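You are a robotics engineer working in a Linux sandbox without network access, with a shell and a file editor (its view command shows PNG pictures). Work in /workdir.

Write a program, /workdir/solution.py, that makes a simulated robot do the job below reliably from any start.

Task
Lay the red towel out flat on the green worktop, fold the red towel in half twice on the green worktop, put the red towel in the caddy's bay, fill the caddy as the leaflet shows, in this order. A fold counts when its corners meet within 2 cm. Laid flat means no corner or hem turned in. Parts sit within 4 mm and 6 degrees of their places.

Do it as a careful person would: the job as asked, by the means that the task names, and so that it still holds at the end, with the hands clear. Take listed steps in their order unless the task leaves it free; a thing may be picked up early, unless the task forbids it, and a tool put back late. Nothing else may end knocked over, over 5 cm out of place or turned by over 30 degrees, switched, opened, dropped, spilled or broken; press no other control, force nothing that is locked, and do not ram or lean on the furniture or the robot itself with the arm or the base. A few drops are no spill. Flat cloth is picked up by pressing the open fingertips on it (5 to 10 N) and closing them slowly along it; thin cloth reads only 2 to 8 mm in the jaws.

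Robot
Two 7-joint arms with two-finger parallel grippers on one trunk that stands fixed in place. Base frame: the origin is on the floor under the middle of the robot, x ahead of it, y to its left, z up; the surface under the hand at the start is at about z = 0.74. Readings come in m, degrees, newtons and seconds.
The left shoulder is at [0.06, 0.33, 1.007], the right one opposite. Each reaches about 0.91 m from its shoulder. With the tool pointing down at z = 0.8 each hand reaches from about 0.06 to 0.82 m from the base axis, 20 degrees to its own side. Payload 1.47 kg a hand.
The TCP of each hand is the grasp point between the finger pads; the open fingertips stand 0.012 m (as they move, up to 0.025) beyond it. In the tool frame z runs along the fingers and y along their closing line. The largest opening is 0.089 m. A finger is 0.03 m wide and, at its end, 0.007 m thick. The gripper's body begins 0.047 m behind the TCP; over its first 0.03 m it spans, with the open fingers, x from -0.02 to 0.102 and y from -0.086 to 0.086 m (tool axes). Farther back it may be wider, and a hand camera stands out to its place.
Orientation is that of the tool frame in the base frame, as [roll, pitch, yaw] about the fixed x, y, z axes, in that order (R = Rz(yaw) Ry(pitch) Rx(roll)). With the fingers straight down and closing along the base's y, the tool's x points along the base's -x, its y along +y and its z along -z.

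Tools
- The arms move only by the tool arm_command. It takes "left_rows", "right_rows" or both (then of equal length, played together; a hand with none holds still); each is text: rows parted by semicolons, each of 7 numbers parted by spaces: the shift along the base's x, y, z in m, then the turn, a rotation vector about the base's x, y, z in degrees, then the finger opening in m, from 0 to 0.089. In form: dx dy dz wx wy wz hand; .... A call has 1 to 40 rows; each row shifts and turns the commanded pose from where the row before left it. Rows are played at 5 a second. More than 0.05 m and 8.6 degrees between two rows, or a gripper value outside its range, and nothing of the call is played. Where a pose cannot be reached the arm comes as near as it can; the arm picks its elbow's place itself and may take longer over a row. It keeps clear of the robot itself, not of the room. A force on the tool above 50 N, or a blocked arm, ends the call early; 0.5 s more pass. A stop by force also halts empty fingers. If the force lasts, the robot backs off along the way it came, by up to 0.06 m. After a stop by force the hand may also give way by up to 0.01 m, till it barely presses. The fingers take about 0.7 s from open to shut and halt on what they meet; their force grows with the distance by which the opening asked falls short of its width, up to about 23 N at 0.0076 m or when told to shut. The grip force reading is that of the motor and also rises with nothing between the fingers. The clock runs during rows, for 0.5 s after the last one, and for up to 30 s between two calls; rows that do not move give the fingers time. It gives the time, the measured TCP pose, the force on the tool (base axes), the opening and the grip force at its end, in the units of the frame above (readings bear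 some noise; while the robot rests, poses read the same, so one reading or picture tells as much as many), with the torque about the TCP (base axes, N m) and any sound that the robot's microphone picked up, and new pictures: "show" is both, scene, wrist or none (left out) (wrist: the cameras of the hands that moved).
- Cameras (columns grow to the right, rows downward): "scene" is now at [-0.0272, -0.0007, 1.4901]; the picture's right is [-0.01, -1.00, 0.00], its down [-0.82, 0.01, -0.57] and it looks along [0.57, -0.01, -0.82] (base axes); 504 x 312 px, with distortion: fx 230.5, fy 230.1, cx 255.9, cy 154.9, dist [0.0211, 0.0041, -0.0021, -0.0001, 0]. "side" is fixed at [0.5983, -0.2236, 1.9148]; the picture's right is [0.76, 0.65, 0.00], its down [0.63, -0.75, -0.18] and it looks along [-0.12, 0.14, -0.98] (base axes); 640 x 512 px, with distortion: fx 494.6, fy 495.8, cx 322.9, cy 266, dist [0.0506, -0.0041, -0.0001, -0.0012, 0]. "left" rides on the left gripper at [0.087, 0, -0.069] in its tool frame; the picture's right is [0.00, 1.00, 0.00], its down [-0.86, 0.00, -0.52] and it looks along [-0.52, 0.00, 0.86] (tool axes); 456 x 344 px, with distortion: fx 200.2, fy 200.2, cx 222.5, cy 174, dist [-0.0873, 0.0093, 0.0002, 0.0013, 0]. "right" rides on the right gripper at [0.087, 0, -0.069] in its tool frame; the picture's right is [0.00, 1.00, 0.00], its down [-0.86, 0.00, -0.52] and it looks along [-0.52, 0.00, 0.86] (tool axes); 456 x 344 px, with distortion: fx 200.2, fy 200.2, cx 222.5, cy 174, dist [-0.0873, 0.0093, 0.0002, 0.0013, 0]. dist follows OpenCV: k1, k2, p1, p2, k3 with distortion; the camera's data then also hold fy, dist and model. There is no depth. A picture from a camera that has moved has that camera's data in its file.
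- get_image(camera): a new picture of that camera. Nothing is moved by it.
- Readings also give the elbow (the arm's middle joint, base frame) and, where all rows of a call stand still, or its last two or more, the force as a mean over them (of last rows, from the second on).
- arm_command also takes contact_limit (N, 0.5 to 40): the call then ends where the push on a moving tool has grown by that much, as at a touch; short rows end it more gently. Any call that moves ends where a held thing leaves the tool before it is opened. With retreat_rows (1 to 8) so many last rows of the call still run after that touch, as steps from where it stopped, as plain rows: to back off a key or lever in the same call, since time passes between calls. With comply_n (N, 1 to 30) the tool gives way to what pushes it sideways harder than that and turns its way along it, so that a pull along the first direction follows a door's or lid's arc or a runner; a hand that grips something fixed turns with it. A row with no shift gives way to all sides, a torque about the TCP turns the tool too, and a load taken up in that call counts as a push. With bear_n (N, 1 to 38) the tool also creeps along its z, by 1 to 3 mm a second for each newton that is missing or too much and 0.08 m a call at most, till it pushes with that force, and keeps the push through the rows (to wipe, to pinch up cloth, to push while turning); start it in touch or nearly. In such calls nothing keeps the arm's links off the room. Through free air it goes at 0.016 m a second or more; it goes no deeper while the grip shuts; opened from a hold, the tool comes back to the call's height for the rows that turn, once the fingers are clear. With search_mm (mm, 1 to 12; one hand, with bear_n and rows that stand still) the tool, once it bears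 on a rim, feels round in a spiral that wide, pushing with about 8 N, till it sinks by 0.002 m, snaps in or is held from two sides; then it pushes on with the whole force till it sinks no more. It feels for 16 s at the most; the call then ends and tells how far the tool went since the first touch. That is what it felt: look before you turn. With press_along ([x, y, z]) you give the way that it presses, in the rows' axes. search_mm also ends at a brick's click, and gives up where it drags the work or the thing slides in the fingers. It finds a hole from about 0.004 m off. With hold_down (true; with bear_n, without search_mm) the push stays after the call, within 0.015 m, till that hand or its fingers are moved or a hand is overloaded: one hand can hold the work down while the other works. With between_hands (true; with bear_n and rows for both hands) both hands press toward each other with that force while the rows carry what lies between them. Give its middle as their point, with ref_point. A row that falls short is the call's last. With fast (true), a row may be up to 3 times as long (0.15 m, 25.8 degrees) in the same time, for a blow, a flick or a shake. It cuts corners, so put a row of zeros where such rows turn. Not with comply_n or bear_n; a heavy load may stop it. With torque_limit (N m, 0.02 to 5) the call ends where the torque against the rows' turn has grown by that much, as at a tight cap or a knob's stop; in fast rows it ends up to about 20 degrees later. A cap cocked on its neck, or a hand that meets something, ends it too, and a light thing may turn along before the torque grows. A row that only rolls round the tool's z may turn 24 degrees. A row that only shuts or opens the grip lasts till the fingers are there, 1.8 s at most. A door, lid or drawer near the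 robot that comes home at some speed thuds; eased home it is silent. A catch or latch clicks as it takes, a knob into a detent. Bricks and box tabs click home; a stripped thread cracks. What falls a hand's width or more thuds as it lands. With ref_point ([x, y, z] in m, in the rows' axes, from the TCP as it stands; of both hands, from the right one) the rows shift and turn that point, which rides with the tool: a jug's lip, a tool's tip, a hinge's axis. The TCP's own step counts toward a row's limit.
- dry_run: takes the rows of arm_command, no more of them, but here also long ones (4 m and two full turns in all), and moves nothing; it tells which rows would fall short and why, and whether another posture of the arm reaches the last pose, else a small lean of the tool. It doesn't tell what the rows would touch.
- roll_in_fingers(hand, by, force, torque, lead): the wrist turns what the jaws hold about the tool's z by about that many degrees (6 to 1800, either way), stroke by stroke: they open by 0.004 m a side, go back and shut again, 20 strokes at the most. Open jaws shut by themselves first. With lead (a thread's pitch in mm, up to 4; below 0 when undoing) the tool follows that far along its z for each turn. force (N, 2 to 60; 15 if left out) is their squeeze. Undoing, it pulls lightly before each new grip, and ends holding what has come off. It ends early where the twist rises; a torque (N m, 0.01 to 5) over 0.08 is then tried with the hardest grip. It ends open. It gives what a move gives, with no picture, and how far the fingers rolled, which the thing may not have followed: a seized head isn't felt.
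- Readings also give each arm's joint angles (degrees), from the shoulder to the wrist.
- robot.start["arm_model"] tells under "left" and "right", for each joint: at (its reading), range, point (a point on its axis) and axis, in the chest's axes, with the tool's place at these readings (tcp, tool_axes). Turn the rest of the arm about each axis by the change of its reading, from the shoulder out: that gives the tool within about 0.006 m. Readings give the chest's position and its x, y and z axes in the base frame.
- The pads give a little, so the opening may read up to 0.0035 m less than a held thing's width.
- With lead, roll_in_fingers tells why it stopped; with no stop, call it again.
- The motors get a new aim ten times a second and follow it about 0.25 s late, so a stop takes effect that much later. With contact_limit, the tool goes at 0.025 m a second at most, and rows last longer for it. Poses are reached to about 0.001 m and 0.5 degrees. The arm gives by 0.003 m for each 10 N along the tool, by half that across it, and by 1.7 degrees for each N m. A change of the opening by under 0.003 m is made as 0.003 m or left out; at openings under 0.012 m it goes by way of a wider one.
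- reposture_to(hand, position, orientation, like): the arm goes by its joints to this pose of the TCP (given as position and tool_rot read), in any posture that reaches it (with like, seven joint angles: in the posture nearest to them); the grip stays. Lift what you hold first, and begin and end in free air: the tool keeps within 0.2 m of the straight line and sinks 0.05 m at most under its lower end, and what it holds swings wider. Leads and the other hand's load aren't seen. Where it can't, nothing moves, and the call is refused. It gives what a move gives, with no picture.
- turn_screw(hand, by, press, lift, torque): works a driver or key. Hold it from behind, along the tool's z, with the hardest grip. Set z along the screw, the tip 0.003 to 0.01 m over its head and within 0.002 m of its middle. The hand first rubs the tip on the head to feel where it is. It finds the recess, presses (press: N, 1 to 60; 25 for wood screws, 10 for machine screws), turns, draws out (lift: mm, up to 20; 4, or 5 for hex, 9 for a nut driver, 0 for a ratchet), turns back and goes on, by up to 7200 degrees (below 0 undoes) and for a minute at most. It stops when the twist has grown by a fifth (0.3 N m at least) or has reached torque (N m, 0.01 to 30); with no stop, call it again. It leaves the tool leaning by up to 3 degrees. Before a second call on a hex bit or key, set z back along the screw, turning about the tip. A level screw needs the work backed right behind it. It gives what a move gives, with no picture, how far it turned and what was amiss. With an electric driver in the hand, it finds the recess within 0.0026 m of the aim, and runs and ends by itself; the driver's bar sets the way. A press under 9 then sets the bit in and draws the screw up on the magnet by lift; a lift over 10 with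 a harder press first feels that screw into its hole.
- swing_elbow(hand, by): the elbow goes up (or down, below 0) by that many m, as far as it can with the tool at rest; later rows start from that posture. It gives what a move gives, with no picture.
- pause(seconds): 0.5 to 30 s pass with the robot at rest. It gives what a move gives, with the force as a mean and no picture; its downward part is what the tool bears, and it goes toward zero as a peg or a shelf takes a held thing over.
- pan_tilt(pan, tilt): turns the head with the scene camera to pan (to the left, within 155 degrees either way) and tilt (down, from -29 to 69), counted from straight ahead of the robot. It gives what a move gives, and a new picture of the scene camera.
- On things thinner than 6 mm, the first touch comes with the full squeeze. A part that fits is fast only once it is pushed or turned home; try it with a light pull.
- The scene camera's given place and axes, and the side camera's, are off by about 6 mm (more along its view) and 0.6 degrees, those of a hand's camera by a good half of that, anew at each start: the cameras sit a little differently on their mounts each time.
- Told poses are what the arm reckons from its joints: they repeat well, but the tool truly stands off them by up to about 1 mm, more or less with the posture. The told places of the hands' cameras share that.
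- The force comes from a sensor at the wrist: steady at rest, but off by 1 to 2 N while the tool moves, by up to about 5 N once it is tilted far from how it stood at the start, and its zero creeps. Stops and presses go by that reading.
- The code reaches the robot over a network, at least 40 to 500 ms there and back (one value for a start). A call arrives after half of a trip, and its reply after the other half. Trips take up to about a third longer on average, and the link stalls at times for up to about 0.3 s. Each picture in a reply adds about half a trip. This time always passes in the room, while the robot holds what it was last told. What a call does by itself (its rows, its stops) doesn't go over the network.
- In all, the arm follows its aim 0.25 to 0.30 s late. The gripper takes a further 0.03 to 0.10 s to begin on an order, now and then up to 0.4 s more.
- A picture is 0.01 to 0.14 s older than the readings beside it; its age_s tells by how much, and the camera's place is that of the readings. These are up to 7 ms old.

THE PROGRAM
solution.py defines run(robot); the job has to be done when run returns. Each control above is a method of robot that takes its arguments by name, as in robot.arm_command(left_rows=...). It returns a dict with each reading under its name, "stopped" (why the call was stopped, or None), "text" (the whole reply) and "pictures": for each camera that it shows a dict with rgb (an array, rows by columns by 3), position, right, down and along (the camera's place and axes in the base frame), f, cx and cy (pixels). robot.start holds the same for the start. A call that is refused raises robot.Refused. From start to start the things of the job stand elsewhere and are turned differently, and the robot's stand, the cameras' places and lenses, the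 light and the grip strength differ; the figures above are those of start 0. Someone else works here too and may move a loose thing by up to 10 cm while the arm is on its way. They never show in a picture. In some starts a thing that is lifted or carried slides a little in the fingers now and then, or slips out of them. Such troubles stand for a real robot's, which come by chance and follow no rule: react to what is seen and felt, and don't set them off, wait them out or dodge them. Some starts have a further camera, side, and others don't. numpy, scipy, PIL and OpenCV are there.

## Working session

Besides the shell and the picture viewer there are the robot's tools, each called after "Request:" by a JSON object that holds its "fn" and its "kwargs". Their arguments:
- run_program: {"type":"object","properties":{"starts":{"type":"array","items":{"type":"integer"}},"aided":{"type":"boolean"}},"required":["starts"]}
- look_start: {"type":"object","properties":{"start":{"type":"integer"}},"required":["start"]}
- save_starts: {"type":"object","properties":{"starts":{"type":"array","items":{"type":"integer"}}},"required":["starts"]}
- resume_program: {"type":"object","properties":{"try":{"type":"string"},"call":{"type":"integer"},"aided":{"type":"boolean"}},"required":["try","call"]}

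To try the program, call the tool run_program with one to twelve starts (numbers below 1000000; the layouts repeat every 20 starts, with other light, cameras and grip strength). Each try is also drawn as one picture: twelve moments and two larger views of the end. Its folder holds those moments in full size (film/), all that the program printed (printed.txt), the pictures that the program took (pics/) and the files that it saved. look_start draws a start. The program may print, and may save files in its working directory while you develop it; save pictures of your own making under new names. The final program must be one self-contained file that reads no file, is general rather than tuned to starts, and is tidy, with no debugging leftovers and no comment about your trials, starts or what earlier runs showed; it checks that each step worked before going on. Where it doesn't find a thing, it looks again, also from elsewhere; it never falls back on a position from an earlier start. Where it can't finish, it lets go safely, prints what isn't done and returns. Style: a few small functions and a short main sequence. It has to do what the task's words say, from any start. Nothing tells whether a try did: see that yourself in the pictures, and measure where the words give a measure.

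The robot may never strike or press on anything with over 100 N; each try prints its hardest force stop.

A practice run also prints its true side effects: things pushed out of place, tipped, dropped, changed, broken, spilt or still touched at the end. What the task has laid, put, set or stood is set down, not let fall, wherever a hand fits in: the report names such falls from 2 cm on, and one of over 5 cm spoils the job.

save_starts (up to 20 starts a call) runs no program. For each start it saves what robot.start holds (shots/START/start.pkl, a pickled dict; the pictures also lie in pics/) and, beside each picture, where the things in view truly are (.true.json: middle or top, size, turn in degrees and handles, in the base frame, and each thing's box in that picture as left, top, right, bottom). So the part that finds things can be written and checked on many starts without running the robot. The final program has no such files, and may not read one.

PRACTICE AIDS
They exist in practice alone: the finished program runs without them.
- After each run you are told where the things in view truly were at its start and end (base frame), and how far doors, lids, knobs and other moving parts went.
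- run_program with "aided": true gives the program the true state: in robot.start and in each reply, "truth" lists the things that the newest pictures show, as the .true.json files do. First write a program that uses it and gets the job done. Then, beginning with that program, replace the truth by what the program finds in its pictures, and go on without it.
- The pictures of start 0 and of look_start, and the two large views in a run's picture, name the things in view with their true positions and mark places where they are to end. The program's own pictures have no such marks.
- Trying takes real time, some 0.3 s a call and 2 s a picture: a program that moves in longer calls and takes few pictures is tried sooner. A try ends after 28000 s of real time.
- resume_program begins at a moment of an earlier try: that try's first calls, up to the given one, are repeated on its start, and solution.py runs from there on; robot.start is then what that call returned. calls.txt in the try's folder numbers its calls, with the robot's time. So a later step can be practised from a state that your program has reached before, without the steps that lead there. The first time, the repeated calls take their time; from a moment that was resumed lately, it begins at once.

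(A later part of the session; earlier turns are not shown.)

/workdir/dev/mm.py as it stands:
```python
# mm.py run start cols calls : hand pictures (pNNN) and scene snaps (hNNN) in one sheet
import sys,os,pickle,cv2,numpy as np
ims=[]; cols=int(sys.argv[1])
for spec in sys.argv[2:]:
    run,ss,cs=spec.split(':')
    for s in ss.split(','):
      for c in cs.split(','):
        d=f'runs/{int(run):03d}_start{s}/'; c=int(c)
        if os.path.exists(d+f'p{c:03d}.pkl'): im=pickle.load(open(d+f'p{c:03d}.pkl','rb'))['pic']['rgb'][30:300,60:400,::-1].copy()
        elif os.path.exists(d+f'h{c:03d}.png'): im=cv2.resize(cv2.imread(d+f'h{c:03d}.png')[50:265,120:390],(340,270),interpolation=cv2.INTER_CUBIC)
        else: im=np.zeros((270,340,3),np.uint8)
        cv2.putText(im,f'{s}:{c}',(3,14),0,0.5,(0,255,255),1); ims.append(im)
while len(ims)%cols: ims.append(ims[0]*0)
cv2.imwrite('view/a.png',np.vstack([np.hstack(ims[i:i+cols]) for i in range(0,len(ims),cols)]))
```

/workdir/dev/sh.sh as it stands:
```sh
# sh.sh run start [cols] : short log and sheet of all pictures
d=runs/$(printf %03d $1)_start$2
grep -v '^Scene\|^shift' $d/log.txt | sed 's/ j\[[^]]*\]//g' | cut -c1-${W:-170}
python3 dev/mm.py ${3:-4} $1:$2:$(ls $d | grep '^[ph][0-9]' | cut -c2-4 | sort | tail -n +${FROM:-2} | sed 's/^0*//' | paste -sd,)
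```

```bash
cd /workdir; cat src/g_towel.py
```

```text
# ---------------------------------------------------------------- pinching cloth

TOUCH = TABLE + 0.029
SIDE = {LEFT: 1, RIGHT: -1}


def work_corner(scene):
    """The near right corner of the place where the towel is worked on."""
    return np.array([max(scene.room.front + 0.03, 0.27), free_from(scene) + 0.035])


def stand_aside(arms, scene):
    """Take the right hand, low down, out from under the left arm and out of its view."""
    travel(arms, RIGHT, pose((max(scene.room.front + 0.1, 0.35), free_from(scene) - 0.12), 0.87, 0, OPEN), 0.87)


def slide_fingers(arms, shifts, openings, force):
    """Go through openings with the fingertips pressed on the cloth, while each hand drifts by its shift."""
    shares = np.diff([openings[0]] + openings) / (openings[-1] - openings[0])
    sway = {hand: 0.0006 * unit(arms.at(hand)[3]) for hand in shifts}
    arms.play({hand: [[*(shift * share + sway[hand] * (-1) ** n), 0, 0, 0, 0, opening]
                      for n, (opening, share) in enumerate(zip(openings, shares))] for hand, shift in shifts.items()}, bear_n=force)


def pinch(arms, grips, shifts, force=7):
    """Set the open fingertips on the cloth and close them along it."""
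    arms.move({hand: [changed(grip, (0, 0, 0.025)), grip] for hand, grip in grips.items()})
    wide = next(iter(grips.values()))[6]
    slide_fingers(arms, shifts, [wide, *np.arange(wide, 0.0125, -0.007), 0, 0], force)


def smooth_out(arms, shifts, wide):
    """Open the fingers on the cloth so that they wipe the pinched ridge flat, and lift them off."""
    slide_fingers(arms, shifts, [0, 0, 0.013, *np.linspace(0.02, wide, int(wide / 0.009) + 1)], 3.5)
    arms.move({hand: [changed(arms.at(hand), (0, 0, 0.06))] for hand in shifts}, step=0.03)


def stroke(arms, scene, hand, points, headings):
    """The poses that take the shut fingertips through these points and turn them so, with the hand best placed."""
    def cost(poses):
        if not all(wrist_allows(hand, p) and reachable(hand, p) for p in poses):
            return np.inf
        tight = max(0.03 - min(clearance(scene, p) for p in poses), 0)
        return 50 * tight + abs(poses[0][3] - arms.at(hand)[3]) / 300 + max(abs(p[3] - azimuth(hand, p)) for p in poses) / 200

    choices = [[over_tips(in_reach(hand, pose(xy, TOUCH + 0.005, heading + turn, 0))) for xy, heading in zip(points, headings)]
               for turn in range(-360, 361, 90)]
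    return min(choices, key=cost)


def drag(arms, strokes):
    """Press the fingertips on the cloth at each hand's first pose and draw it along through the others."""
    for hand, poses in strokes.items():
        travel(arms, hand, changed(poses[0], z=0.81), 0.85)
    arms.move({hand: poses[:1] for hand, poses in strokes.items()}, 0.02)
    arms.move({hand: poses[:1] * 3 + poses for hand, poses in strokes.items()}, 0.018, bear_n=5)
    arms.move({hand: [changed(arms.at(hand), (0, 0, 0.06))] for hand in strokes}, 0.03)


def has_cloth(arms, hand):
    return arms.opening[hand] == 0 and arms.width(hand) > 0.0013


def over_tips(p):
    """The pose moved so that its shut fingertips come where its TCP was."""
    return changed(p, -0.02 * attitude(p).apply(UP)[:2])


def holding(hand, xy, z, heading, lean=0):
    """The pose whose shut fingertips are over this place, leant so far to the left of the heading."""
    return over_tips(in_reach(hand, pose(xy, z, heading, 0, lean * unit(heading + 90)), heading if z < TOUCH + 0.01 else None))


def carry(arms, paths, step=0.035, rest=0):
    if arms.move(paths, step, rest) or not all(has_cloth(arms, hand) for hand in paths):
        raise Failed("the towel slipped")


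def look_at_towel(arms, scene, hand, spot, height):
    """The towel's outline, from over this spot or else from higher up over the whole free worktop."""
    for xy, up in ((spot, height), (work_corner(scene) + [0.15, 0.25], 0.55), (work_corner(scene) + [0.15, -0.1], 0.55)):
        try:
            return Cloth(look_from(arms, hand, xy, up), scene)
        except Failed as failure:
            missing = failure
    raise missing


def survey_towel(arms, scene):
    """The towel's outline; if the first view cuts it off, from higher up and over that side."""
    spot = work_corner(scene) + [0.18, 0.27]
    cloth = look_at_towel(arms, scene, LEFT, spot, 0.5)
    if cloth.visible.all():
        return cloth
    return look_at_towel(arms, scene, LEFT, spot + 0.07 * unit(bearing(cloth.edge[~cloth.visible].mean(0) - spot)), 0.56)


def let_towel_go(arms, scene):
    """Lower whatever the hands still hold onto the free worktop, and open them."""
    aloft = [hand for hand in SIDE if has_cloth(arms, hand) and arms.at(hand)[2] > TOUCH + 0.03]
    if aloft:
        middle = np.mean([arms.at(hand)[:2] for hand in aloft], axis=0)
        corner = work_corner(scene)
        shift = np.array([corner[0] + 0.15, max(middle[1], corner[1] + 0.06)]) - middle
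        arms.move({hand: [holding(hand, arms.at(hand)[:2] + shift, z, arms.at(hand)[3]) for z in (arms.at(hand)[2], TOUCH + 0.02)]
                   for hand in aloft}, 0.03)
    arms.move({hand: [changed(arms.at(hand), opening=0.055)] for hand in SIDE}, rest=2)
    arms.move({hand: [changed(arms.at(hand), (0, 0, up))] for hand, up in ((LEFT, 0.1), (RIGHT, 0.05))})


# ---------------------------------------------------------------- laying the towel flat

def flaw(tip):
    """How unlike a flat corner of the towel a tip of the outline is."""
    return abs(tip.angle - 92) / 50 + 100 * tip.bent + 30 * tip.blunt + 2 * max(tip.askew - 0.38, 0)


def tug(arms, scene, cloth, goal, inward):
    """Draw the towel to a goal by the tip that points most that way; the worktop's friction rolls its folds out."""
    rim = [Tip(xy, bearing(cloth.middle - xy), 180, 0.02, 0.01, 1) for xy in cloth.edge[cloth.visible][::30]]
    for tip in sorted(cloth.tips() + rim, key=lambda tip: flaw(tip) + abs(wrap(bearing(cloth.middle - tip.xy) - inward)) / 30):
        start = tip.xy + 0.03 * unit(tip.inward)
        turn = np.clip(wrap(inward + wrap(bearing(tip.xy - goal) - inward) / 3 - tip.inward), -80, 80)
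        poses = stroke(arms, scene, LEFT, [start, goal], [tip.inward, tip.inward + turn])
        if start[0] > scene.room.front + 0.015 and length(poses[0][4:6]) < 35 and clearance(scene, poses[0]) > 0.005:
            log('draw', round(flaw(tip), 2), tip)  #DEV
            return drag(arms, {LEFT: poses})
    raise Failed("the towel lies out of reach")


def pull_end(arms, scene, cloth, end, goal):
    """Draw the open towel to a goal by the middle of its right (0) or left (1) end; gives its new outline."""
    heading = cloth.lengthwise()
    start = cloth.sides(heading)[0][end].mean(0) + (0.03, -0.03)[end] * unit(heading)
    drag(arms, {LEFT: stroke(arms, scene, LEFT, [start, goal], [heading, 90])})
    return survey_towel(arms, scene)


def bring_in(arms, scene, cloth):
    """Draw the open towel to where it lies along the worktop and both hands reach it; gives its new outline."""
    goal = work_corner(scene) + [TOWEL_WIDTH / 2 + 0.01, 0.03]
    for _ in range(3):
        if abs(cloth.lengthwise() - 90) > 25 or cloth.middle[1] < goal[1] + 0.25:
            cloth = pull_end(arms, scene, cloth, 1, np.array([goal[0], min(goal[1] + 0.54, scene.room.left - 0.1)]))
        cloth = pull_end(arms, scene, cloth, 0, goal)
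        if abs(cloth.lengthwise() - 90) < 8:
            break
    return cloth


def lay_flat(arms, scene):
    """Tug the towel toward each corner of the free worktop in turn till it lies flat; gives its outline."""
    room = scene.room
    near, far = max(room.front + 0.07, 0.27), min(room.front + 0.4, 0.71)
    right = free_from(scene) + 0.04
    left = min(room.left - 0.1, right + 0.62)
    goals = [((near, right), 55), ((far, left), -125), ((far, right + 0.02), 125), ((near, left), -55)]
    stand_aside(arms, scene)
    cloth = survey_towel(arms, scene)
    for goal, inward in goals * 3:
        tug(arms, scene, cloth, np.array(goal), inward)
        cloth = survey_towel(arms, scene)
        if cloth.is_flat():
            cloth = bring_in(arms, scene, cloth)
            log('laid')  #DEV
            if cloth.is_flat():
                return cloth
    raise Failed("the towel did not come to lie flat")


# ---------------------------------------------------------------- folding

def on_line(middle, z, heading, span):
    """The poses of both hands on the ends of a line, cameras facing apart."""
    ends = {hand: middle + side * unit(heading) * span / 2 for hand, side in SIDE.items()}
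    return {hand: holding(hand, end, z, turnable(hand, end, heading + 90 - SIDE[hand] * 90)) for hand, end in ends.items()}


def pinch_line(arms, ends, opening):
    """Pinch a ridge along the line from the right hand's end to the left hand's."""
    grips = on_line(ends.mean(0), TOUCH + 0.002, bearing(ends[1] - ends[0]), length(ends[1] - ends[0]))
    grips = {hand: changed(grip, opening=opening) for hand, grip in grips.items()}
    for hand, z in ((LEFT, 0.92), (RIGHT, 0.83)):
        travel(arms, hand, changed(grips[hand], z=z), 0.86)
    for aside in (0, 0.005, -0.005):
        pinch(arms, {hand: changed(grip, aside * unit(grip[3] + 90)) for hand, grip in grips.items()}, dict.fromkeys(grips, np.zeros(2)))
        grips = {hand: grip for hand, grip in grips.items() if not 0.0013 < arms.width(hand) < (0.0095 if opening > 0.06 else 0.02)}
        if not grips:
            return
        smooth_out(arms, dict.fromkeys(grips, np.zeros(2)), opening)
    raise Failed("the fold line could not be pinched")


def fold(arms, ends, opening, hang_at, heading, half):
    """Lift the towel by the line that halves it, so that the halves hang together, and draw them out on the worktop."""
    pinch_line(arms, ends, opening)
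    span, way = length(ends[1] - ends[0]), unit(heading + 90)
    path = (0, half + 0.006), (0.015, half - 0.015), (half + 0.02, 0.021), (half + 0.055, 0.003)
    legs = [on_line(ends.mean(0), 0.83, bearing(ends[1] - ends[0]), span)]
    legs += [on_line(hang_at + way * ahead, TOUCH + up, heading, span) for ahead, up in path]
    carry(arms, {hand: [leg[hand] for leg in legs[:2]] for hand in SIDE}, 0.03, 3)
    SNAP(arms)  #DEV
    carry(arms, {hand: [leg[hand] for leg in legs[2:]] for hand in SIDE}, 0.025)
    arms.move({hand: [changed(legs[-1][hand], way * 0.3 * opening, opening=0.6 * opening)] for hand in SIDE}, 0.006, 1)
    arms.move({hand: [changed(arms.at(hand), way * 0.01, z=z)] for hand, z in ((LEFT, 0.92), (RIGHT, 0.85))}, 0.025)


def fold_twice(arms, scene, flat, opening, bias):
    """Fold the flat towel across its length and then across its width; gives the outline of the stack."""
    corner = work_corner(scene)
    fold(arms, flat.halving_line(0, (0.016, 0.016), 0), 0.05, corner + [0.19, -0.01], 5, TOWEL_LENGTH / 2)
    stand_aside(arms, scene)
    doubled = look_at_towel(arms, scene, LEFT, corner + [0.18, 0.17], 0.45)
    log('doubled')  #DEV
    hang_at = (min(scene.room.front + 0.43, 0.68), corner[1] + 0.15)
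    fold(arms, doubled.halving_line(90, (0.022, 0.016), bias), opening, hang_at, 90, TOWEL_WIDTH / 2)
    park(arms, LEFT)
    return look_at_towel(arms, scene, RIGHT, hang_at - np.array([0.14, 0]), 0.3)


# ---------------------------------------------------------------- stowing

def stow(arms, scene, stack):
    """Take the stack by the end with its corners and draw it into the bay, in over the caddy's rim."""
    heading, local = stack.frame(0)
    corner = stack.middle + turned([np.percentile(local[:, 0], 90), np.percentile(local[:, 1], 8)], heading)
    grip = pose(corner + turned([-0.018 - 0.044, 0.02], heading), TOUCH + 0.005, heading - 90, 0.088)
    travel(arms, RIGHT, changed(grip, z=0.84), 0.86)
    pinch(arms, {RIGHT: grip}, {RIGHT: 0.044 * unit(heading)}, 10)
    SNAP(arms)  #DEV
    way = -45 + wrap(scene.caddy[2] + 90 + 45, 180)
    here = arms.at(RIGHT)

    def over_bay(ahead, z, lean):
        return in_reach(RIGHT, pose(on_caddy(scene.caddy, BAY) + turned([ahead, 0.035], way), z, way, 0, lean * unit(way)), way)

    lifted = [in_reach(RIGHT, changed(here, ahead * unit(here[3]), z=z, lean=lean * unit(here[3])), here[3])
              for ahead, z, lean in ((0, 0.82, 0), (0.05, 1.0, 20))]
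    carry(arms, {RIGHT: lifted + [over_bay(-0.1, 1.03, 30)]}, 0.03, 2)
    SNAP(arms)  #DEV
    carry(arms, {RIGHT: [over_bay(-0.1, 0.95, 30), over_bay(-0.01, 0.85, 25), over_bay(0.06, 0.8, 20), over_bay(0.085, 0.783, 15)]}, 0.02)
    SNAP(arms)  #DEV
    smooth_out(arms, {RIGHT: -0.044 * unit(way + 90)}, 0.088)
```

```bash
cd /workdir; FROM=1 sh dev/sh.sh 45 50
```

```text
#1 t=180.9 (1.5) L [0.346 0.44  0.772] [90  0  0] F[0.6, -0.2, -0.1] w0.0279 
#2 t=182.8 (1.9) L [0.335 0.44  0.92 ] [90  0  0] F[0.8, -0.3, 0.1] w0.0279 
#3 t=184.4 (1.6) R [0.399 0.036 0.84 ] [-90   0   0] F[0.1, 0.2, -0.3] w0.0029 
#4 t=187.1 (2.7) L [0.398 0.146 0.854] [ 90   0 -45] F[0.6, -1.9, -2.0] w0.0695 
#5 look left [[487, 449, 742], [485, 448, 741], [490, 10, 741], [496, 12, 742]] 0.45
#6 t=188.8 (1.7) L [0.399 0.09  0.797] [ 90   0 -45] F[1.0, -1.7, -1.8] w0.0695 
#7 look left [[487, 449, 742], [485, 448, 741], [490, 10, 741], [496, 12, 742]] 0.45
#8 look right [[487, 449, 742], [485, 448, 741], [490, 10, 741], [496, 12, 742]] 0.45
#9 t=191.2 (2.4) L [0.398 0.09  0.799] [ 90   0 -45] F[0.8, -1.8, -2.2] w0.0024 
#10 look left [[489, 444, 742], [487, 442, 741], [473, 5, 741], [476, 8, 743]] 0.42
#11 t=192.7 (1.5) R [0.399 0.036 0.84 ] [-90   0   0] F[0.0, 0.0, -0.1] w0.0249 
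#12 t=194.0 (1.3) R [ 0.399 -0.014  0.87 ] [-90   0   0] F[0.1, 0.0, -0.3] w0.0249 
#13 t=197.9 (3.9) R [ 0.428 -0.07   0.897] [-90   0  90] F[0.1, 0.1, 0.5] w0.0801 
#14 t=200.2 (2.3) L [0.428 0.09  0.935] [ 90   0 -45] F[0.6, -2.0, -2.3] w0.0024 
#15 look right [[474, 362, 742], [472, 361, 741], [412, 0, 827], [434, 1, 825]] 0.27
#16 snap [[474, 362, 742], [472, 361, 741], [413, 0, 827], [436, 1, 824]] offer
#17 t=203.2 (3.0) R [0.43  0.018 0.897] [-90   0  90] F[0.1, 0.2, 0.3] w0.0801 
#18 look right [[474, 362, 742], [472, 361, 741], [415, -1, 827], [435, 1, 824]] 0.27
#19 t=205.3 (2.1) R [0.428 0.02  0.897] [-90   0  90] F[-1.1, 0.4, 0.4] w0.0033 
#20 t=206.8 (1.5) L [0.428 0.09  0.935] [ 90   0 -45] F[0.7, -2.1, -2.3] w0.0304 
#21 t=208.3 (1.5) L [0.428 0.154 0.999] [ 90   0 -45] F[0.5, -2.0, -2.0] w0.0304 
#22 look right [[474, 362, 742], [472, 360, 741], [430, -4, 838], [428, 1, 825]] 0.34
#23 look left [[474, 362, 742], [472, 360, 741], [429, -4, 838], [427, 1, 825]] 0.34
#24 t=213.8 (5.5) L [0.379 0.363 1.12 ] [0 0 0] F[0.3, -0.4, -0.2] w0.0889 
#25 t=220.4 (6.6) R [0.428 0.045 0.971] [0 0 0] F[-0.1, 0.1, -0.4] w0.0033 
#26 look right [[487, 248, 742], [485, 247, 741], [468, 79, 978], [460, 91, 972]] 0.25
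#27 snap [[487, 248, 742], [485, 247, 741], [466, 79, 978], [469, 89, 975]] top
#28 t=224.1 (3.7) R [0.415 0.199 0.801] [0 0 0] F[0.0, 0.2, 0.2] w0.0033 
#29 look right [[487, 248, 742], [485, 247, 741], [466, 226, 814], [473, 231, 812]] 0.25
#30 t=225.6 (1.5) R [0.417 0.217 0.78 ] [ 0 -1  0] F[0.5, -0.7, 1.9] w0.0033 
#31 look right [[488, 249, 742], [486, 247, 741], [468, 244, 796], [476, 247, 791]] 0.24
#32 t=227.2 (1.6) R [0.415 0.225 0.78 ] [0 0 0] F[0.0, -0.1, 0.0] w0.02 
#33 t=229.9 (2.7) R [0.416 0.263 0.852] [0 0 0] F[0.4, 0.2, -0.2] w0.02 
#34 look right [[488, 249, 742], [486, 248, 741], [485, 274, 743], [484, 278, 741]] 0.27
```

View /workdir/view/a.png

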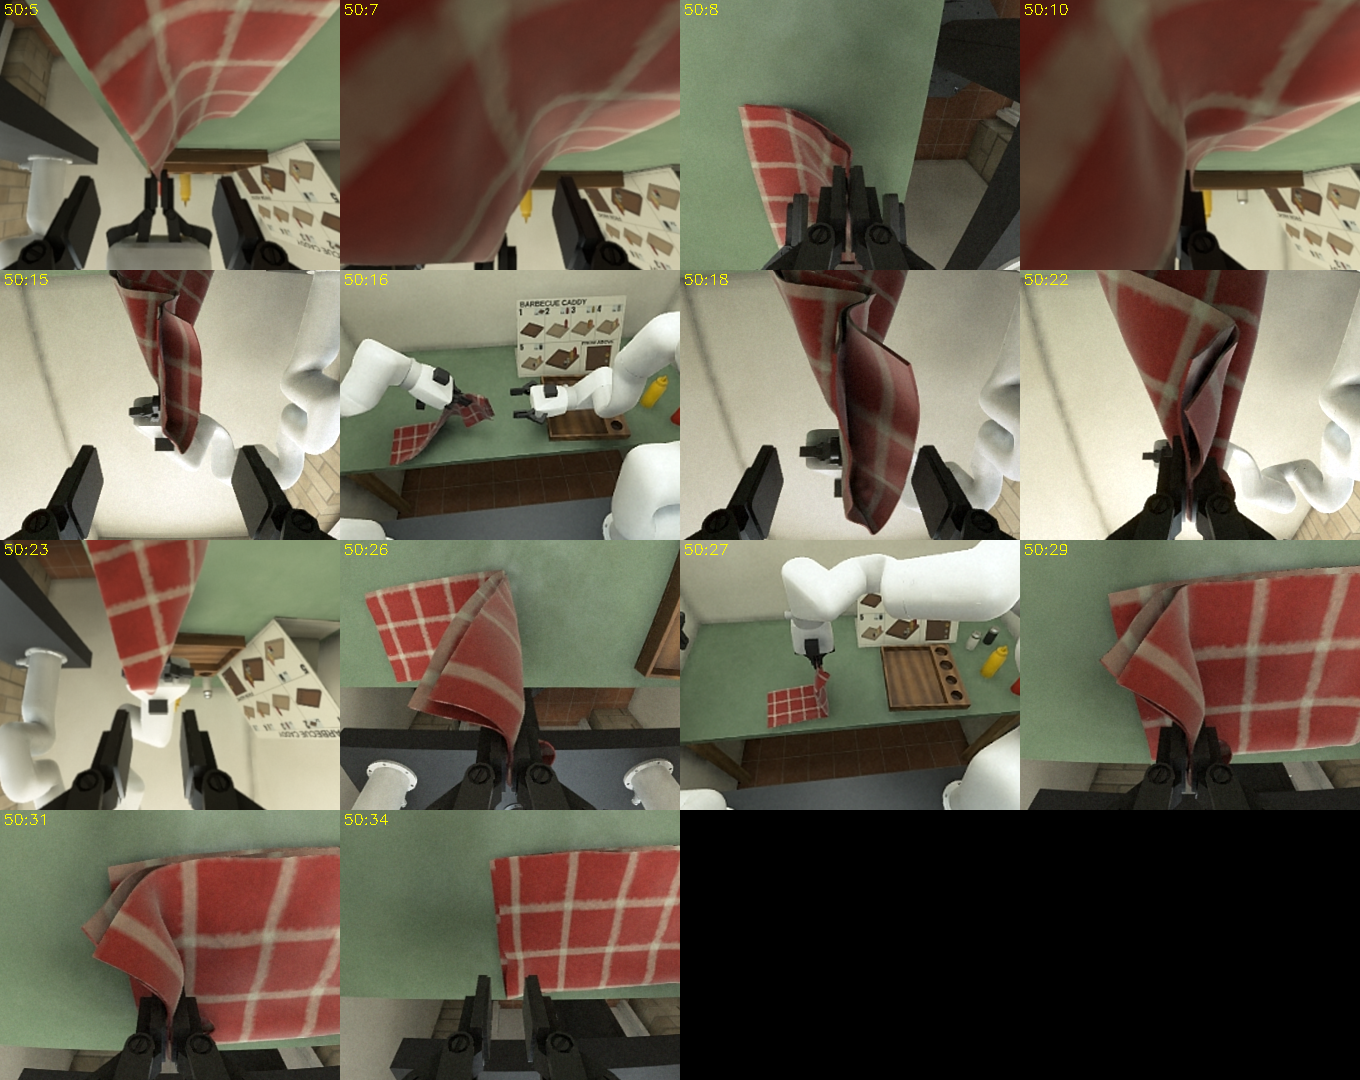

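```bash
cd /workdir; cat dev/zz.py | head -30; python3 dev/zz.py 3 1.2 0 0 456 344 45:50:18,22,26,29,31,34
```

```text
# zz.py cols scale x0 y0 x1 y1 run:start:calls : crops of hand pictures
import sys,os,pickle,cv2,numpy as np
cols=int(sys.argv[1]); k=float(sys.argv[2]); x0,y0,x1,y1=map(int,sys.argv[3:7]); ims=[]
for spec in sys.argv[7:]:
    run,ss,cs=spec.split(':')
    for s in ss.split(','):
      for c in cs.split(','):
        d=f'runs/{int(run):03d}_start{s}/'; c=int(c)
        im=pickle.load(open(d+f'p{c:03d}.pkl','rb'))['pic']['rgb'][...,::-1] if os.path.exists(d+f'p{c:03d}.pkl') else cv2.imread(d+f'h{c:03d}.png')
        im=cv2.resize(im[y0:y1,x0:x1],None,fx=k,fy=k,interpolation=cv2.INTER_CUBIC)
        im=np.uint8(255*(im/255.)**0.75)
        cv2.putText(im,f'{s}:{c}',(3,14),0,0.5,(0,255,255),1); ims.append(im)
while len(ims)%cols: ims.append(ims[0]*0)
cv2.imwrite('view/a.png',np.vstack([np.hstack(ims[i:i+cols]) for i in range(0,len(ims),cols)]))
```

View /workdir/view/a.png

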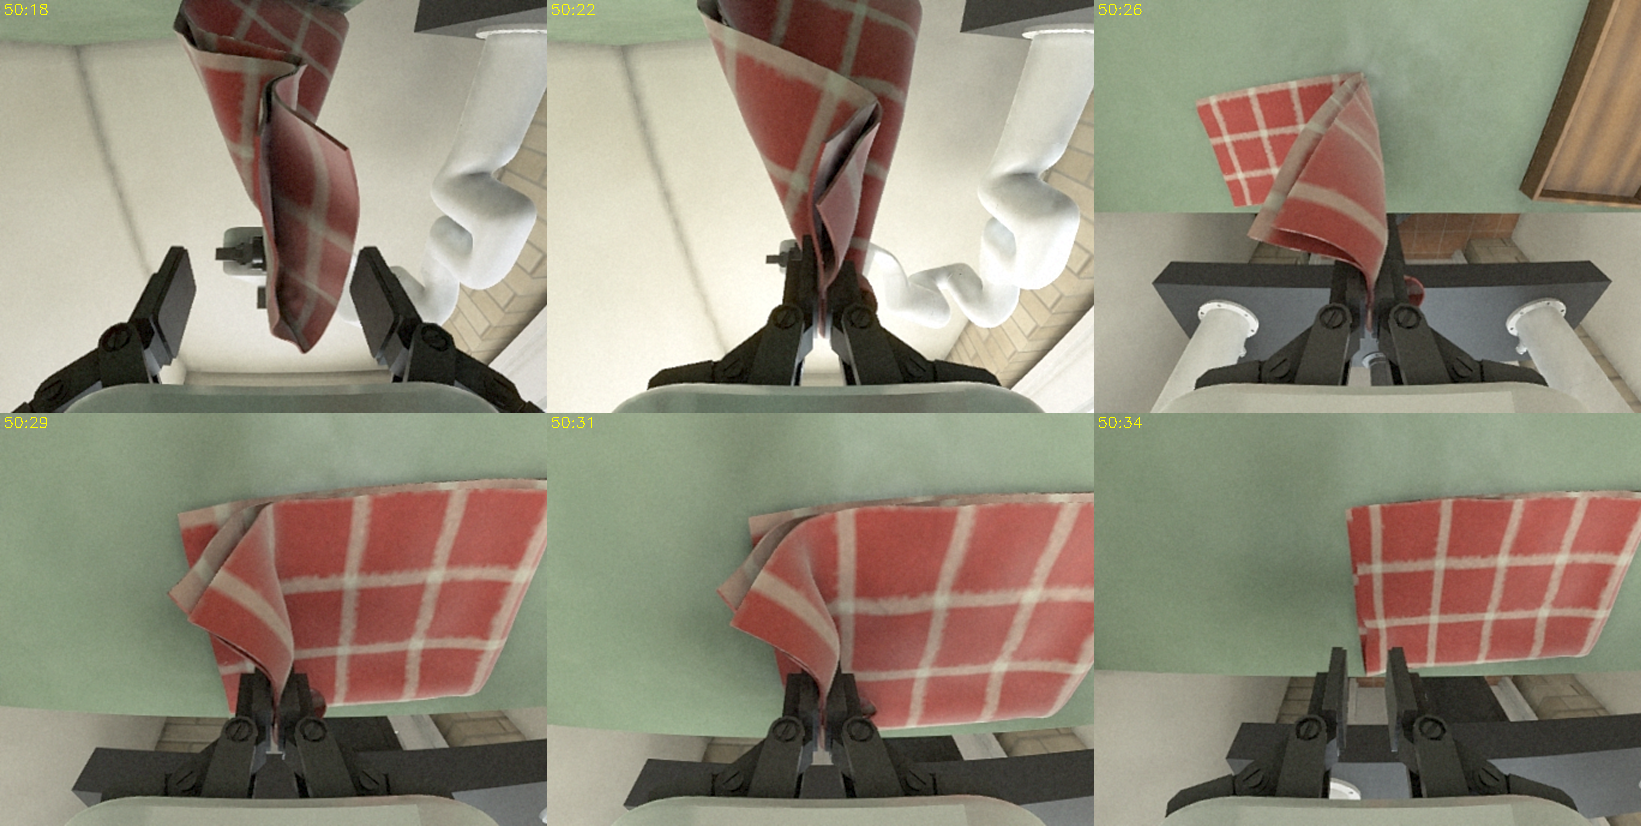

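```bash
cd /workdir; cat src/b_view.py; cat dev/m3.py; cat dev/t25.py; cat dev/sh.sh dev/lg.sh
```

```text
# ---------------------------------------------------------------- pictures

MOUNT = np.array([0.0868, 0.0, -0.07])
CAMERA_AXES = np.array([[0, 1, 0], [-0.856, 0, -0.517], [-0.517, 0, 0.856]])


class View:
    """A hand camera's picture, with colours told against the worktop's green."""

    def __init__(self, picture, shift, opening):
        self.picture = picture
        self.tool_axes = CAMERA_AXES.T @ np.array([picture["right"], picture["down"], picture["along"]])
        self.eye = picture["position"] + shift @ self.tool_axes
        rgb = cv2.GaussianBlur(picture["rgb"].astype(np.float32), (0, 0), 0.7) + 3
        tones = np.log(np.dstack([rgb[..., 0] / rgb[..., 1], rgb[..., 2] / rgb[..., 1], rgb.mean(-1)]))
        green = (abs(tones[..., 0] + tones[..., 1] + 0.38) < 0.13) & (abs(tones[..., 1] + 0.26) < 0.18) & (tones[..., 2] > 3.5)
        worktop = np.median(tones[green], axis=0) if green.sum() > 500 else np.array([-0.1, -0.26, 4.8], np.float32)
        self.tones = tones - worktop
        self.clear = np.ones(green.shape, np.uint8)
        self.clear[199:] = 0
        if opening > 0.085:
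            self.clear[:300, 165:280] = 1

    def pixels(self, points):
        p = self.picture
        rays = np.asarray(points, float) - self.eye
        depth = np.maximum(rays @ p["along"], 1e-6)
        x, y = rays @ p["right"] / depth, rays @ p["down"] / depth
        k1, k2, p1, p2, k3 = p["dist"]
        r2 = np.minimum(x * x + y * y, 4)
        radial = 1 + r2 * (k1 + r2 * (k2 + r2 * k3))
        columns = p["f"] * (x * radial + 2 * p1 * x * y + p2 * (r2 + 2 * x * x)) + p["cx"]
        rows = p["fy"] * (y * radial + p1 * (r2 + 2 * y * y) + 2 * p2 * x * y) + p["cy"]
        return np.array([rows, columns])



class Plan:
    """A view redrawn as a map of a level plane; what the camera does not see is NaN."""

    def __init__(self, view, low, high, z=TABLE, step=0.001):
        self.low, self.z, self.step, self.eye = np.array(low), z, step, view.eye
        self.xy = grid(low, high, step)
        rows, columns = view.pixels(np.dstack([self.xy, np.full(self.xy.shape[:2], z)])).astype(np.float32)
        tones = cv2.remap(view.tones, columns, rows, cv2.INTER_LINEAR)
        self.seen = cv2.remap(view.clear, columns, rows, cv2.INTER_NEAREST) > 0
        tones[~self.seen] = np.nan
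        self.red, self.blue, self.light = np.moveaxis(tones, -1, 0)

    def cells(self, xy):
        return (np.asarray(xy) - self.low) / self.step

    def sample(self, layer, xy):
        return ndimage.map_coordinates(layer, np.moveaxis(self.cells(xy), -1, 0), order=1, cval=np.nan, output=float)

    def shadow(self, points):
        """Where points in space are seen on the plane."""
        return self.eye[:2] + (points[:, :2] - self.eye[:2]) * (self.eye[2] - self.z) / (self.eye[2] - points[:, 2:])


def grid(low, high, step):
    return np.stack(np.meshgrid(np.arange(low[0], high[0], step), np.arange(low[1], high[1], step), indexing="ij"), -1)


def circle(radius, count=24):
    return radius * unit(np.linspace(0, 360, count, endpoint=False)).T


def box(half_x, half_y):
    return np.array([[1, 1], [-1, 1], [-1, -1], [1, -1], [1, 1]]) * [half_x, half_y]


def ramp(values, zero, one):
    return np.clip((values - zero) / (one - zero), 0, 1)


def blobs(mask, least):
    """The connected parts of a mask that have at least so many cells, the largest first."""
    labels, _ = ndimage.label(mask)
    sizes = np.bincount(labels.ravel())[1:]
    return [labels == index + 1 for index in np.argsort(-sizes) if sizes[index] >= least]


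def outline(corners, count):
    return np.concatenate([np.linspace(a, b, count + 2)[1:-1] for a, b in zip(corners, corners[1:])])


def climb(score, start, steps):
    """The parameters near the start that give the highest score."""
    simplex = np.vstack([np.zeros(len(start)), np.eye(len(start))])
    found = optimize.minimize(lambda v: -score(start + v * steps), simplex[0], method="Nelder-Mead",
                              options={"initial_simplex": simplex, "xatol": 0.02, "fatol": 1e-3})
    return start + found.x * steps


def finger_edges(opening, margin):
    """Points round the silhouette of both open fingertips, in the tool frame."""
    front, back, tip = 0.016 + margin, 0.0132 + margin, 0.0097 + margin
    inner, outer = opening / 2 - margin, opening / 2 + 0.0075 + margin
    edge = outline(np.array([[front, outer, -0.004], [front, outer, tip], [front, inner, tip],
                             [-back, inner, tip], [-back, inner, -0.008]]), 8)
    return np.vstack([edge, edge * [1, -1, 1]])


def camera_shift(view, opening):
    """How far the camera sits from its told place, from where it sees the fingertips, and how clearly it does."""
    def contrast(shift, margin):
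        inside, outside = (view.pixels(view.eye + (finger_edges(opening, m) - MOUNT - shift) @ view.tool_axes)
                           for m in (-margin, margin))
        return np.mean(ndimage.map_coordinates(shade, outside, order=1) - ndimage.map_coordinates(shade, inside, order=1))

    shade = np.exp(view.tones[..., 2])
    shift = np.zeros(3)
    for margin in (0.005, 0.002, 0.0007):
        shift = climb(lambda s: contrast(s, margin), shift, margin)
    return shift, contrast(shift, 0.002)
ORDER=[39,43,44,46,48,50,52,54,55,67,69,73]
def run(robot):
    arms=Arms(robot); k=sorted(ORDER).index(START)
    try:
        scene=get_ready(arms); log(scene)
        for h in REST: calibrate(arms,scene,h)
        c=lay_flat(arms,scene)
        c=fold1(arms,scene,c,(0.058,0.046)[k%2])
        fold2(arms,scene,c,(0.055,0.068,0.08)[k%3],0.059,(45,0,45))
    except Failed as e: print(e); log('FAILED',e); let_towel_go(arms,scene)
# t25.py run : fold statistics. per state: offsets (x,y,z) of c1-c0, c2-c3 and, for stacks, c3-c0 and the largest pair
import sys,re,glob,numpy as np,itertools
run=int(sys.argv[1])
for d in sorted(glob.glob(f'runs/{run:03d}_start*'),key=lambda d:int(d.split('start')[1])):
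    if len(sys.argv)>2 and d.split('start')[1] not in sys.argv[2].split(','): continue
    out=[d.split('start')[1]]; C=None; tugs=0; look=None
    for l in open(d+'/log.txt'):
        m=re.match(r'#(\d+) (look \w+|snap) (\[\[.*?\]\])(.*)',l)
        tag=None
        if m:
            C=np.array(eval(m[3])); n=m[1]
            if m[2]=='snap': tag=m[4].strip()
        if l.startswith('draw'): tugs+=1
        if l.startswith('RECOVER'): out.append('REC')
        if l.startswith('FAILED'): out.append(l.strip())
        if l.startswith('pinched'): out.append('p'+l[8:].strip().replace('0.00','').replace('0.0',''))
        if l.startswith('aim') and np.ptp(C[:,0])>250:
            A=np.array(eval(l[4:])); mids=np.array([(C[0]+C[1])/2,(C[2]+C[3])/2])[:,:2]; u=(mids[1]-mids[0]); u=u/np.linalg.norm(u)*np.sign(u[1])
            out.append(f'tugs{tugs} aim'+str([round(float((a-mids[np.linalg.norm(mids-a,axis=1).argmin()])@[u[1],-u[0]]),1) for a in A]))
        if l.startswith(('doubled','stack')): tag=l.strip()
        if tag:
            f=lambda v:','.join(map(str,v))
            s=f'\n   {n} {tag}: {f(C[1]-C[0])} | {f(C[2]-C[3])}'
            if np.ptp(C[:,1])<200: s+=f' | halves {f(((C[2]+C[3]-C[0]-C[1])/2).astype(int))} MAX {max(np.linalg.norm(a-b) for a,b in itertools.combinations(C,2)):.0f}'
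            out.append(s)
    print(*out)
# sh.sh run start [cols] : short log and sheet of all pictures
d=runs/$(printf %03d $1)_start$2
grep -v '^Scene\|^shift' $d/log.txt | sed 's/ j\[[^]]*\]//g' | cut -c1-${W:-170}
python3 dev/mm.py ${3:-4} $1:$2:$(ls $d | grep '^[ph][0-9]' | cut -c2-4 | sort | tail -n +${FROM:-2} | sed 's/^0*//' | paste -sd,)
sed -E 's/ j\[[^]]*\]//g; s/ F\[[^]]*\]//g; s/np.float64//g; s/array//g; s/([0-9]\.[0-9]{3})[0-9]+/\1/g; s/ +/ /g; s/\[ /[/g; s/ \]/]/g; s/([^0-9])0\./\1./g; s/ \([0-9.]*\)//; s/t=([0-9]*)\.[0-9]*/t\1/; s/stopped in row/STOP/; s/Tip.xy=//; s/, /,/g' "$@" | cut -c1-${W:-150}
```

```bash
cd /workdir; cat src/c_room.py | head -150
```

```text
# ---------------------------------------------------------------- worktop and caddy

Room = namedtuple("Room", "front right left leaflet_foot leaflet_left")
RIM, HOLE_FLOOR = TABLE + 0.034, TABLE + 0.006
CADDY_HALF = np.array([0.137, 0.142])
RACK_EDGE = 0.062
BAY = np.array([-0.034, 0.0])
HOLES = np.array([[0.0992, 0.1037], [0.0992, 0.0327], [0.0992, -0.0374], [0.0992, -0.1037]])
HOLE_RADII = (0.0242, 0.0242, 0.0195, 0.0195)


def find_room(views):
    """The worktop's front and ends and the leaflet's foot, from the green in views of both halves."""
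    plans = [Plan(view, (0.1, -0.95), (1.0, 0.95), step=0.004) for view in views]
    green = np.any([ndimage.gaussian_filter(np.nan_to_num(abs(p.red) + abs(p.blue), nan=1), 1) < 0.14 for p in plans], axis=0)
    green = np.any(blobs(ndimage.binary_opening(green, iterations=2), 400) or [green], axis=0)
    x, y = plans[0].xy[:, 0, 0], plans[0].xy[0, :, 1]
    across = green.sum(0) > 25
    if across.sum() < 150:
        raise Failed("the worktop was not found")
    right, left = y[across][[0, -1]]
    front = np.percentile(x[green.argmax(0)][across], 10)
    foot = np.percentile(x[-1 - green[::-1].argmax(0)][across & (abs(y - right - 0.26) < 0.07)], 85)
    beside_leaflet = green[abs(x - foot - 0.025) < 0.015].any(0) & (y > right + 0.35)
    return Room(front, right, left, foot, y[beside_leaflet.argmax()])


def on_caddy(caddy, points):
    """Base-frame places of points given in the frame of the caddy, which is [x, y, yaw]."""
    return caddy[:2] + turned(points, caddy[2])


def caddy_template(yaw, step):
    """Weights that are positive on the caddy's rack and rim, negative in its holes and round it."""
    cells = turned(grid((-0.22, -0.22), (0.22 + step / 2,) * 2, step), -yaw)
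    outside = (abs(cells) - CADDY_HALF).max(-1)
    holes = np.any([length(cells - hole) < radius for hole, radius in zip(HOLES, HOLE_RADII)], axis=0)
    wood = (outside < 0) & ((outside > -0.007) | (cells[..., 0] > RACK_EDGE))
    weights = np.where(holes, -2.0, wood * 1.0) - 0.7 * ((outside > 0.003) & (outside < 0.02))
    return np.float32(weights / weights.clip(0).sum())


def step_up(plan, layer, low, high, usual):
    """How much a layer rises from some points to others; one strong rise counts as 1."""
    return np.nansum(np.tanh((plan.sample(layer, high) - plan.sample(layer, low)) / usual))


def hole_contrast(plan, xy, index, margin):
    return step_up(plan, plan.light, xy + circle(HOLE_RADII[index] - margin), xy + circle(HOLE_RADII[index] + margin), 0.6)


def caddy_contrast(plan, caddy, margin, empty):
    """How well the caddy's outer edge and its empty holes lie on edges in the plan."""
    outside, inside = (on_caddy(caddy, outline(box(*CADDY_HALF + m), 16)) for m in (margin, -margin))
    holes = on_caddy(caddy, HOLES)
    return 0.5 * step_up(plan, plan.red, outside, inside, 0.3) + sum(hole_contrast(plan, holes[i], i, margin) for i in empty)


def find_caddy(view, room, empty=range(4)):
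    """The caddy's place, or None."""
    coarse = Plan(view, (room.front - 0.15, room.right), (room.front + 0.5, room.right + 1.0), RIM, 0.004)
    wood = (abs(coarse.red - 0.39) < 0.14) & (abs(coarse.blue + 0.12) < 0.15) & (coarse.light > -0.5)
    wood = np.float32(wood & (coarse.xy[..., 0] > room.front - 0.03))
    matches = np.array([cv2.matchTemplate(wood, caddy_template(yaw, 0.004), cv2.TM_CCORR) for yaw in range(0, 360, 4)])
    turn, *cell = np.unravel_index(matches.argmax(), matches.shape)
    log('caddy match', matches.max())  #DEV
    if matches.max() < 0.3:
        return None
    caddy = np.array([*(coarse.low + 0.22 + np.array(cell) * 0.004), 4.0 * turn])
    fine = Plan(view, caddy[:2] - 0.22, caddy[:2] + 0.22, RIM)
    for margin in (0.004, 0.0015):
        caddy = climb(lambda c: caddy_contrast(fine, c, margin, empty), caddy, np.array([1, 1, 300]) * margin)
    return caddy
```

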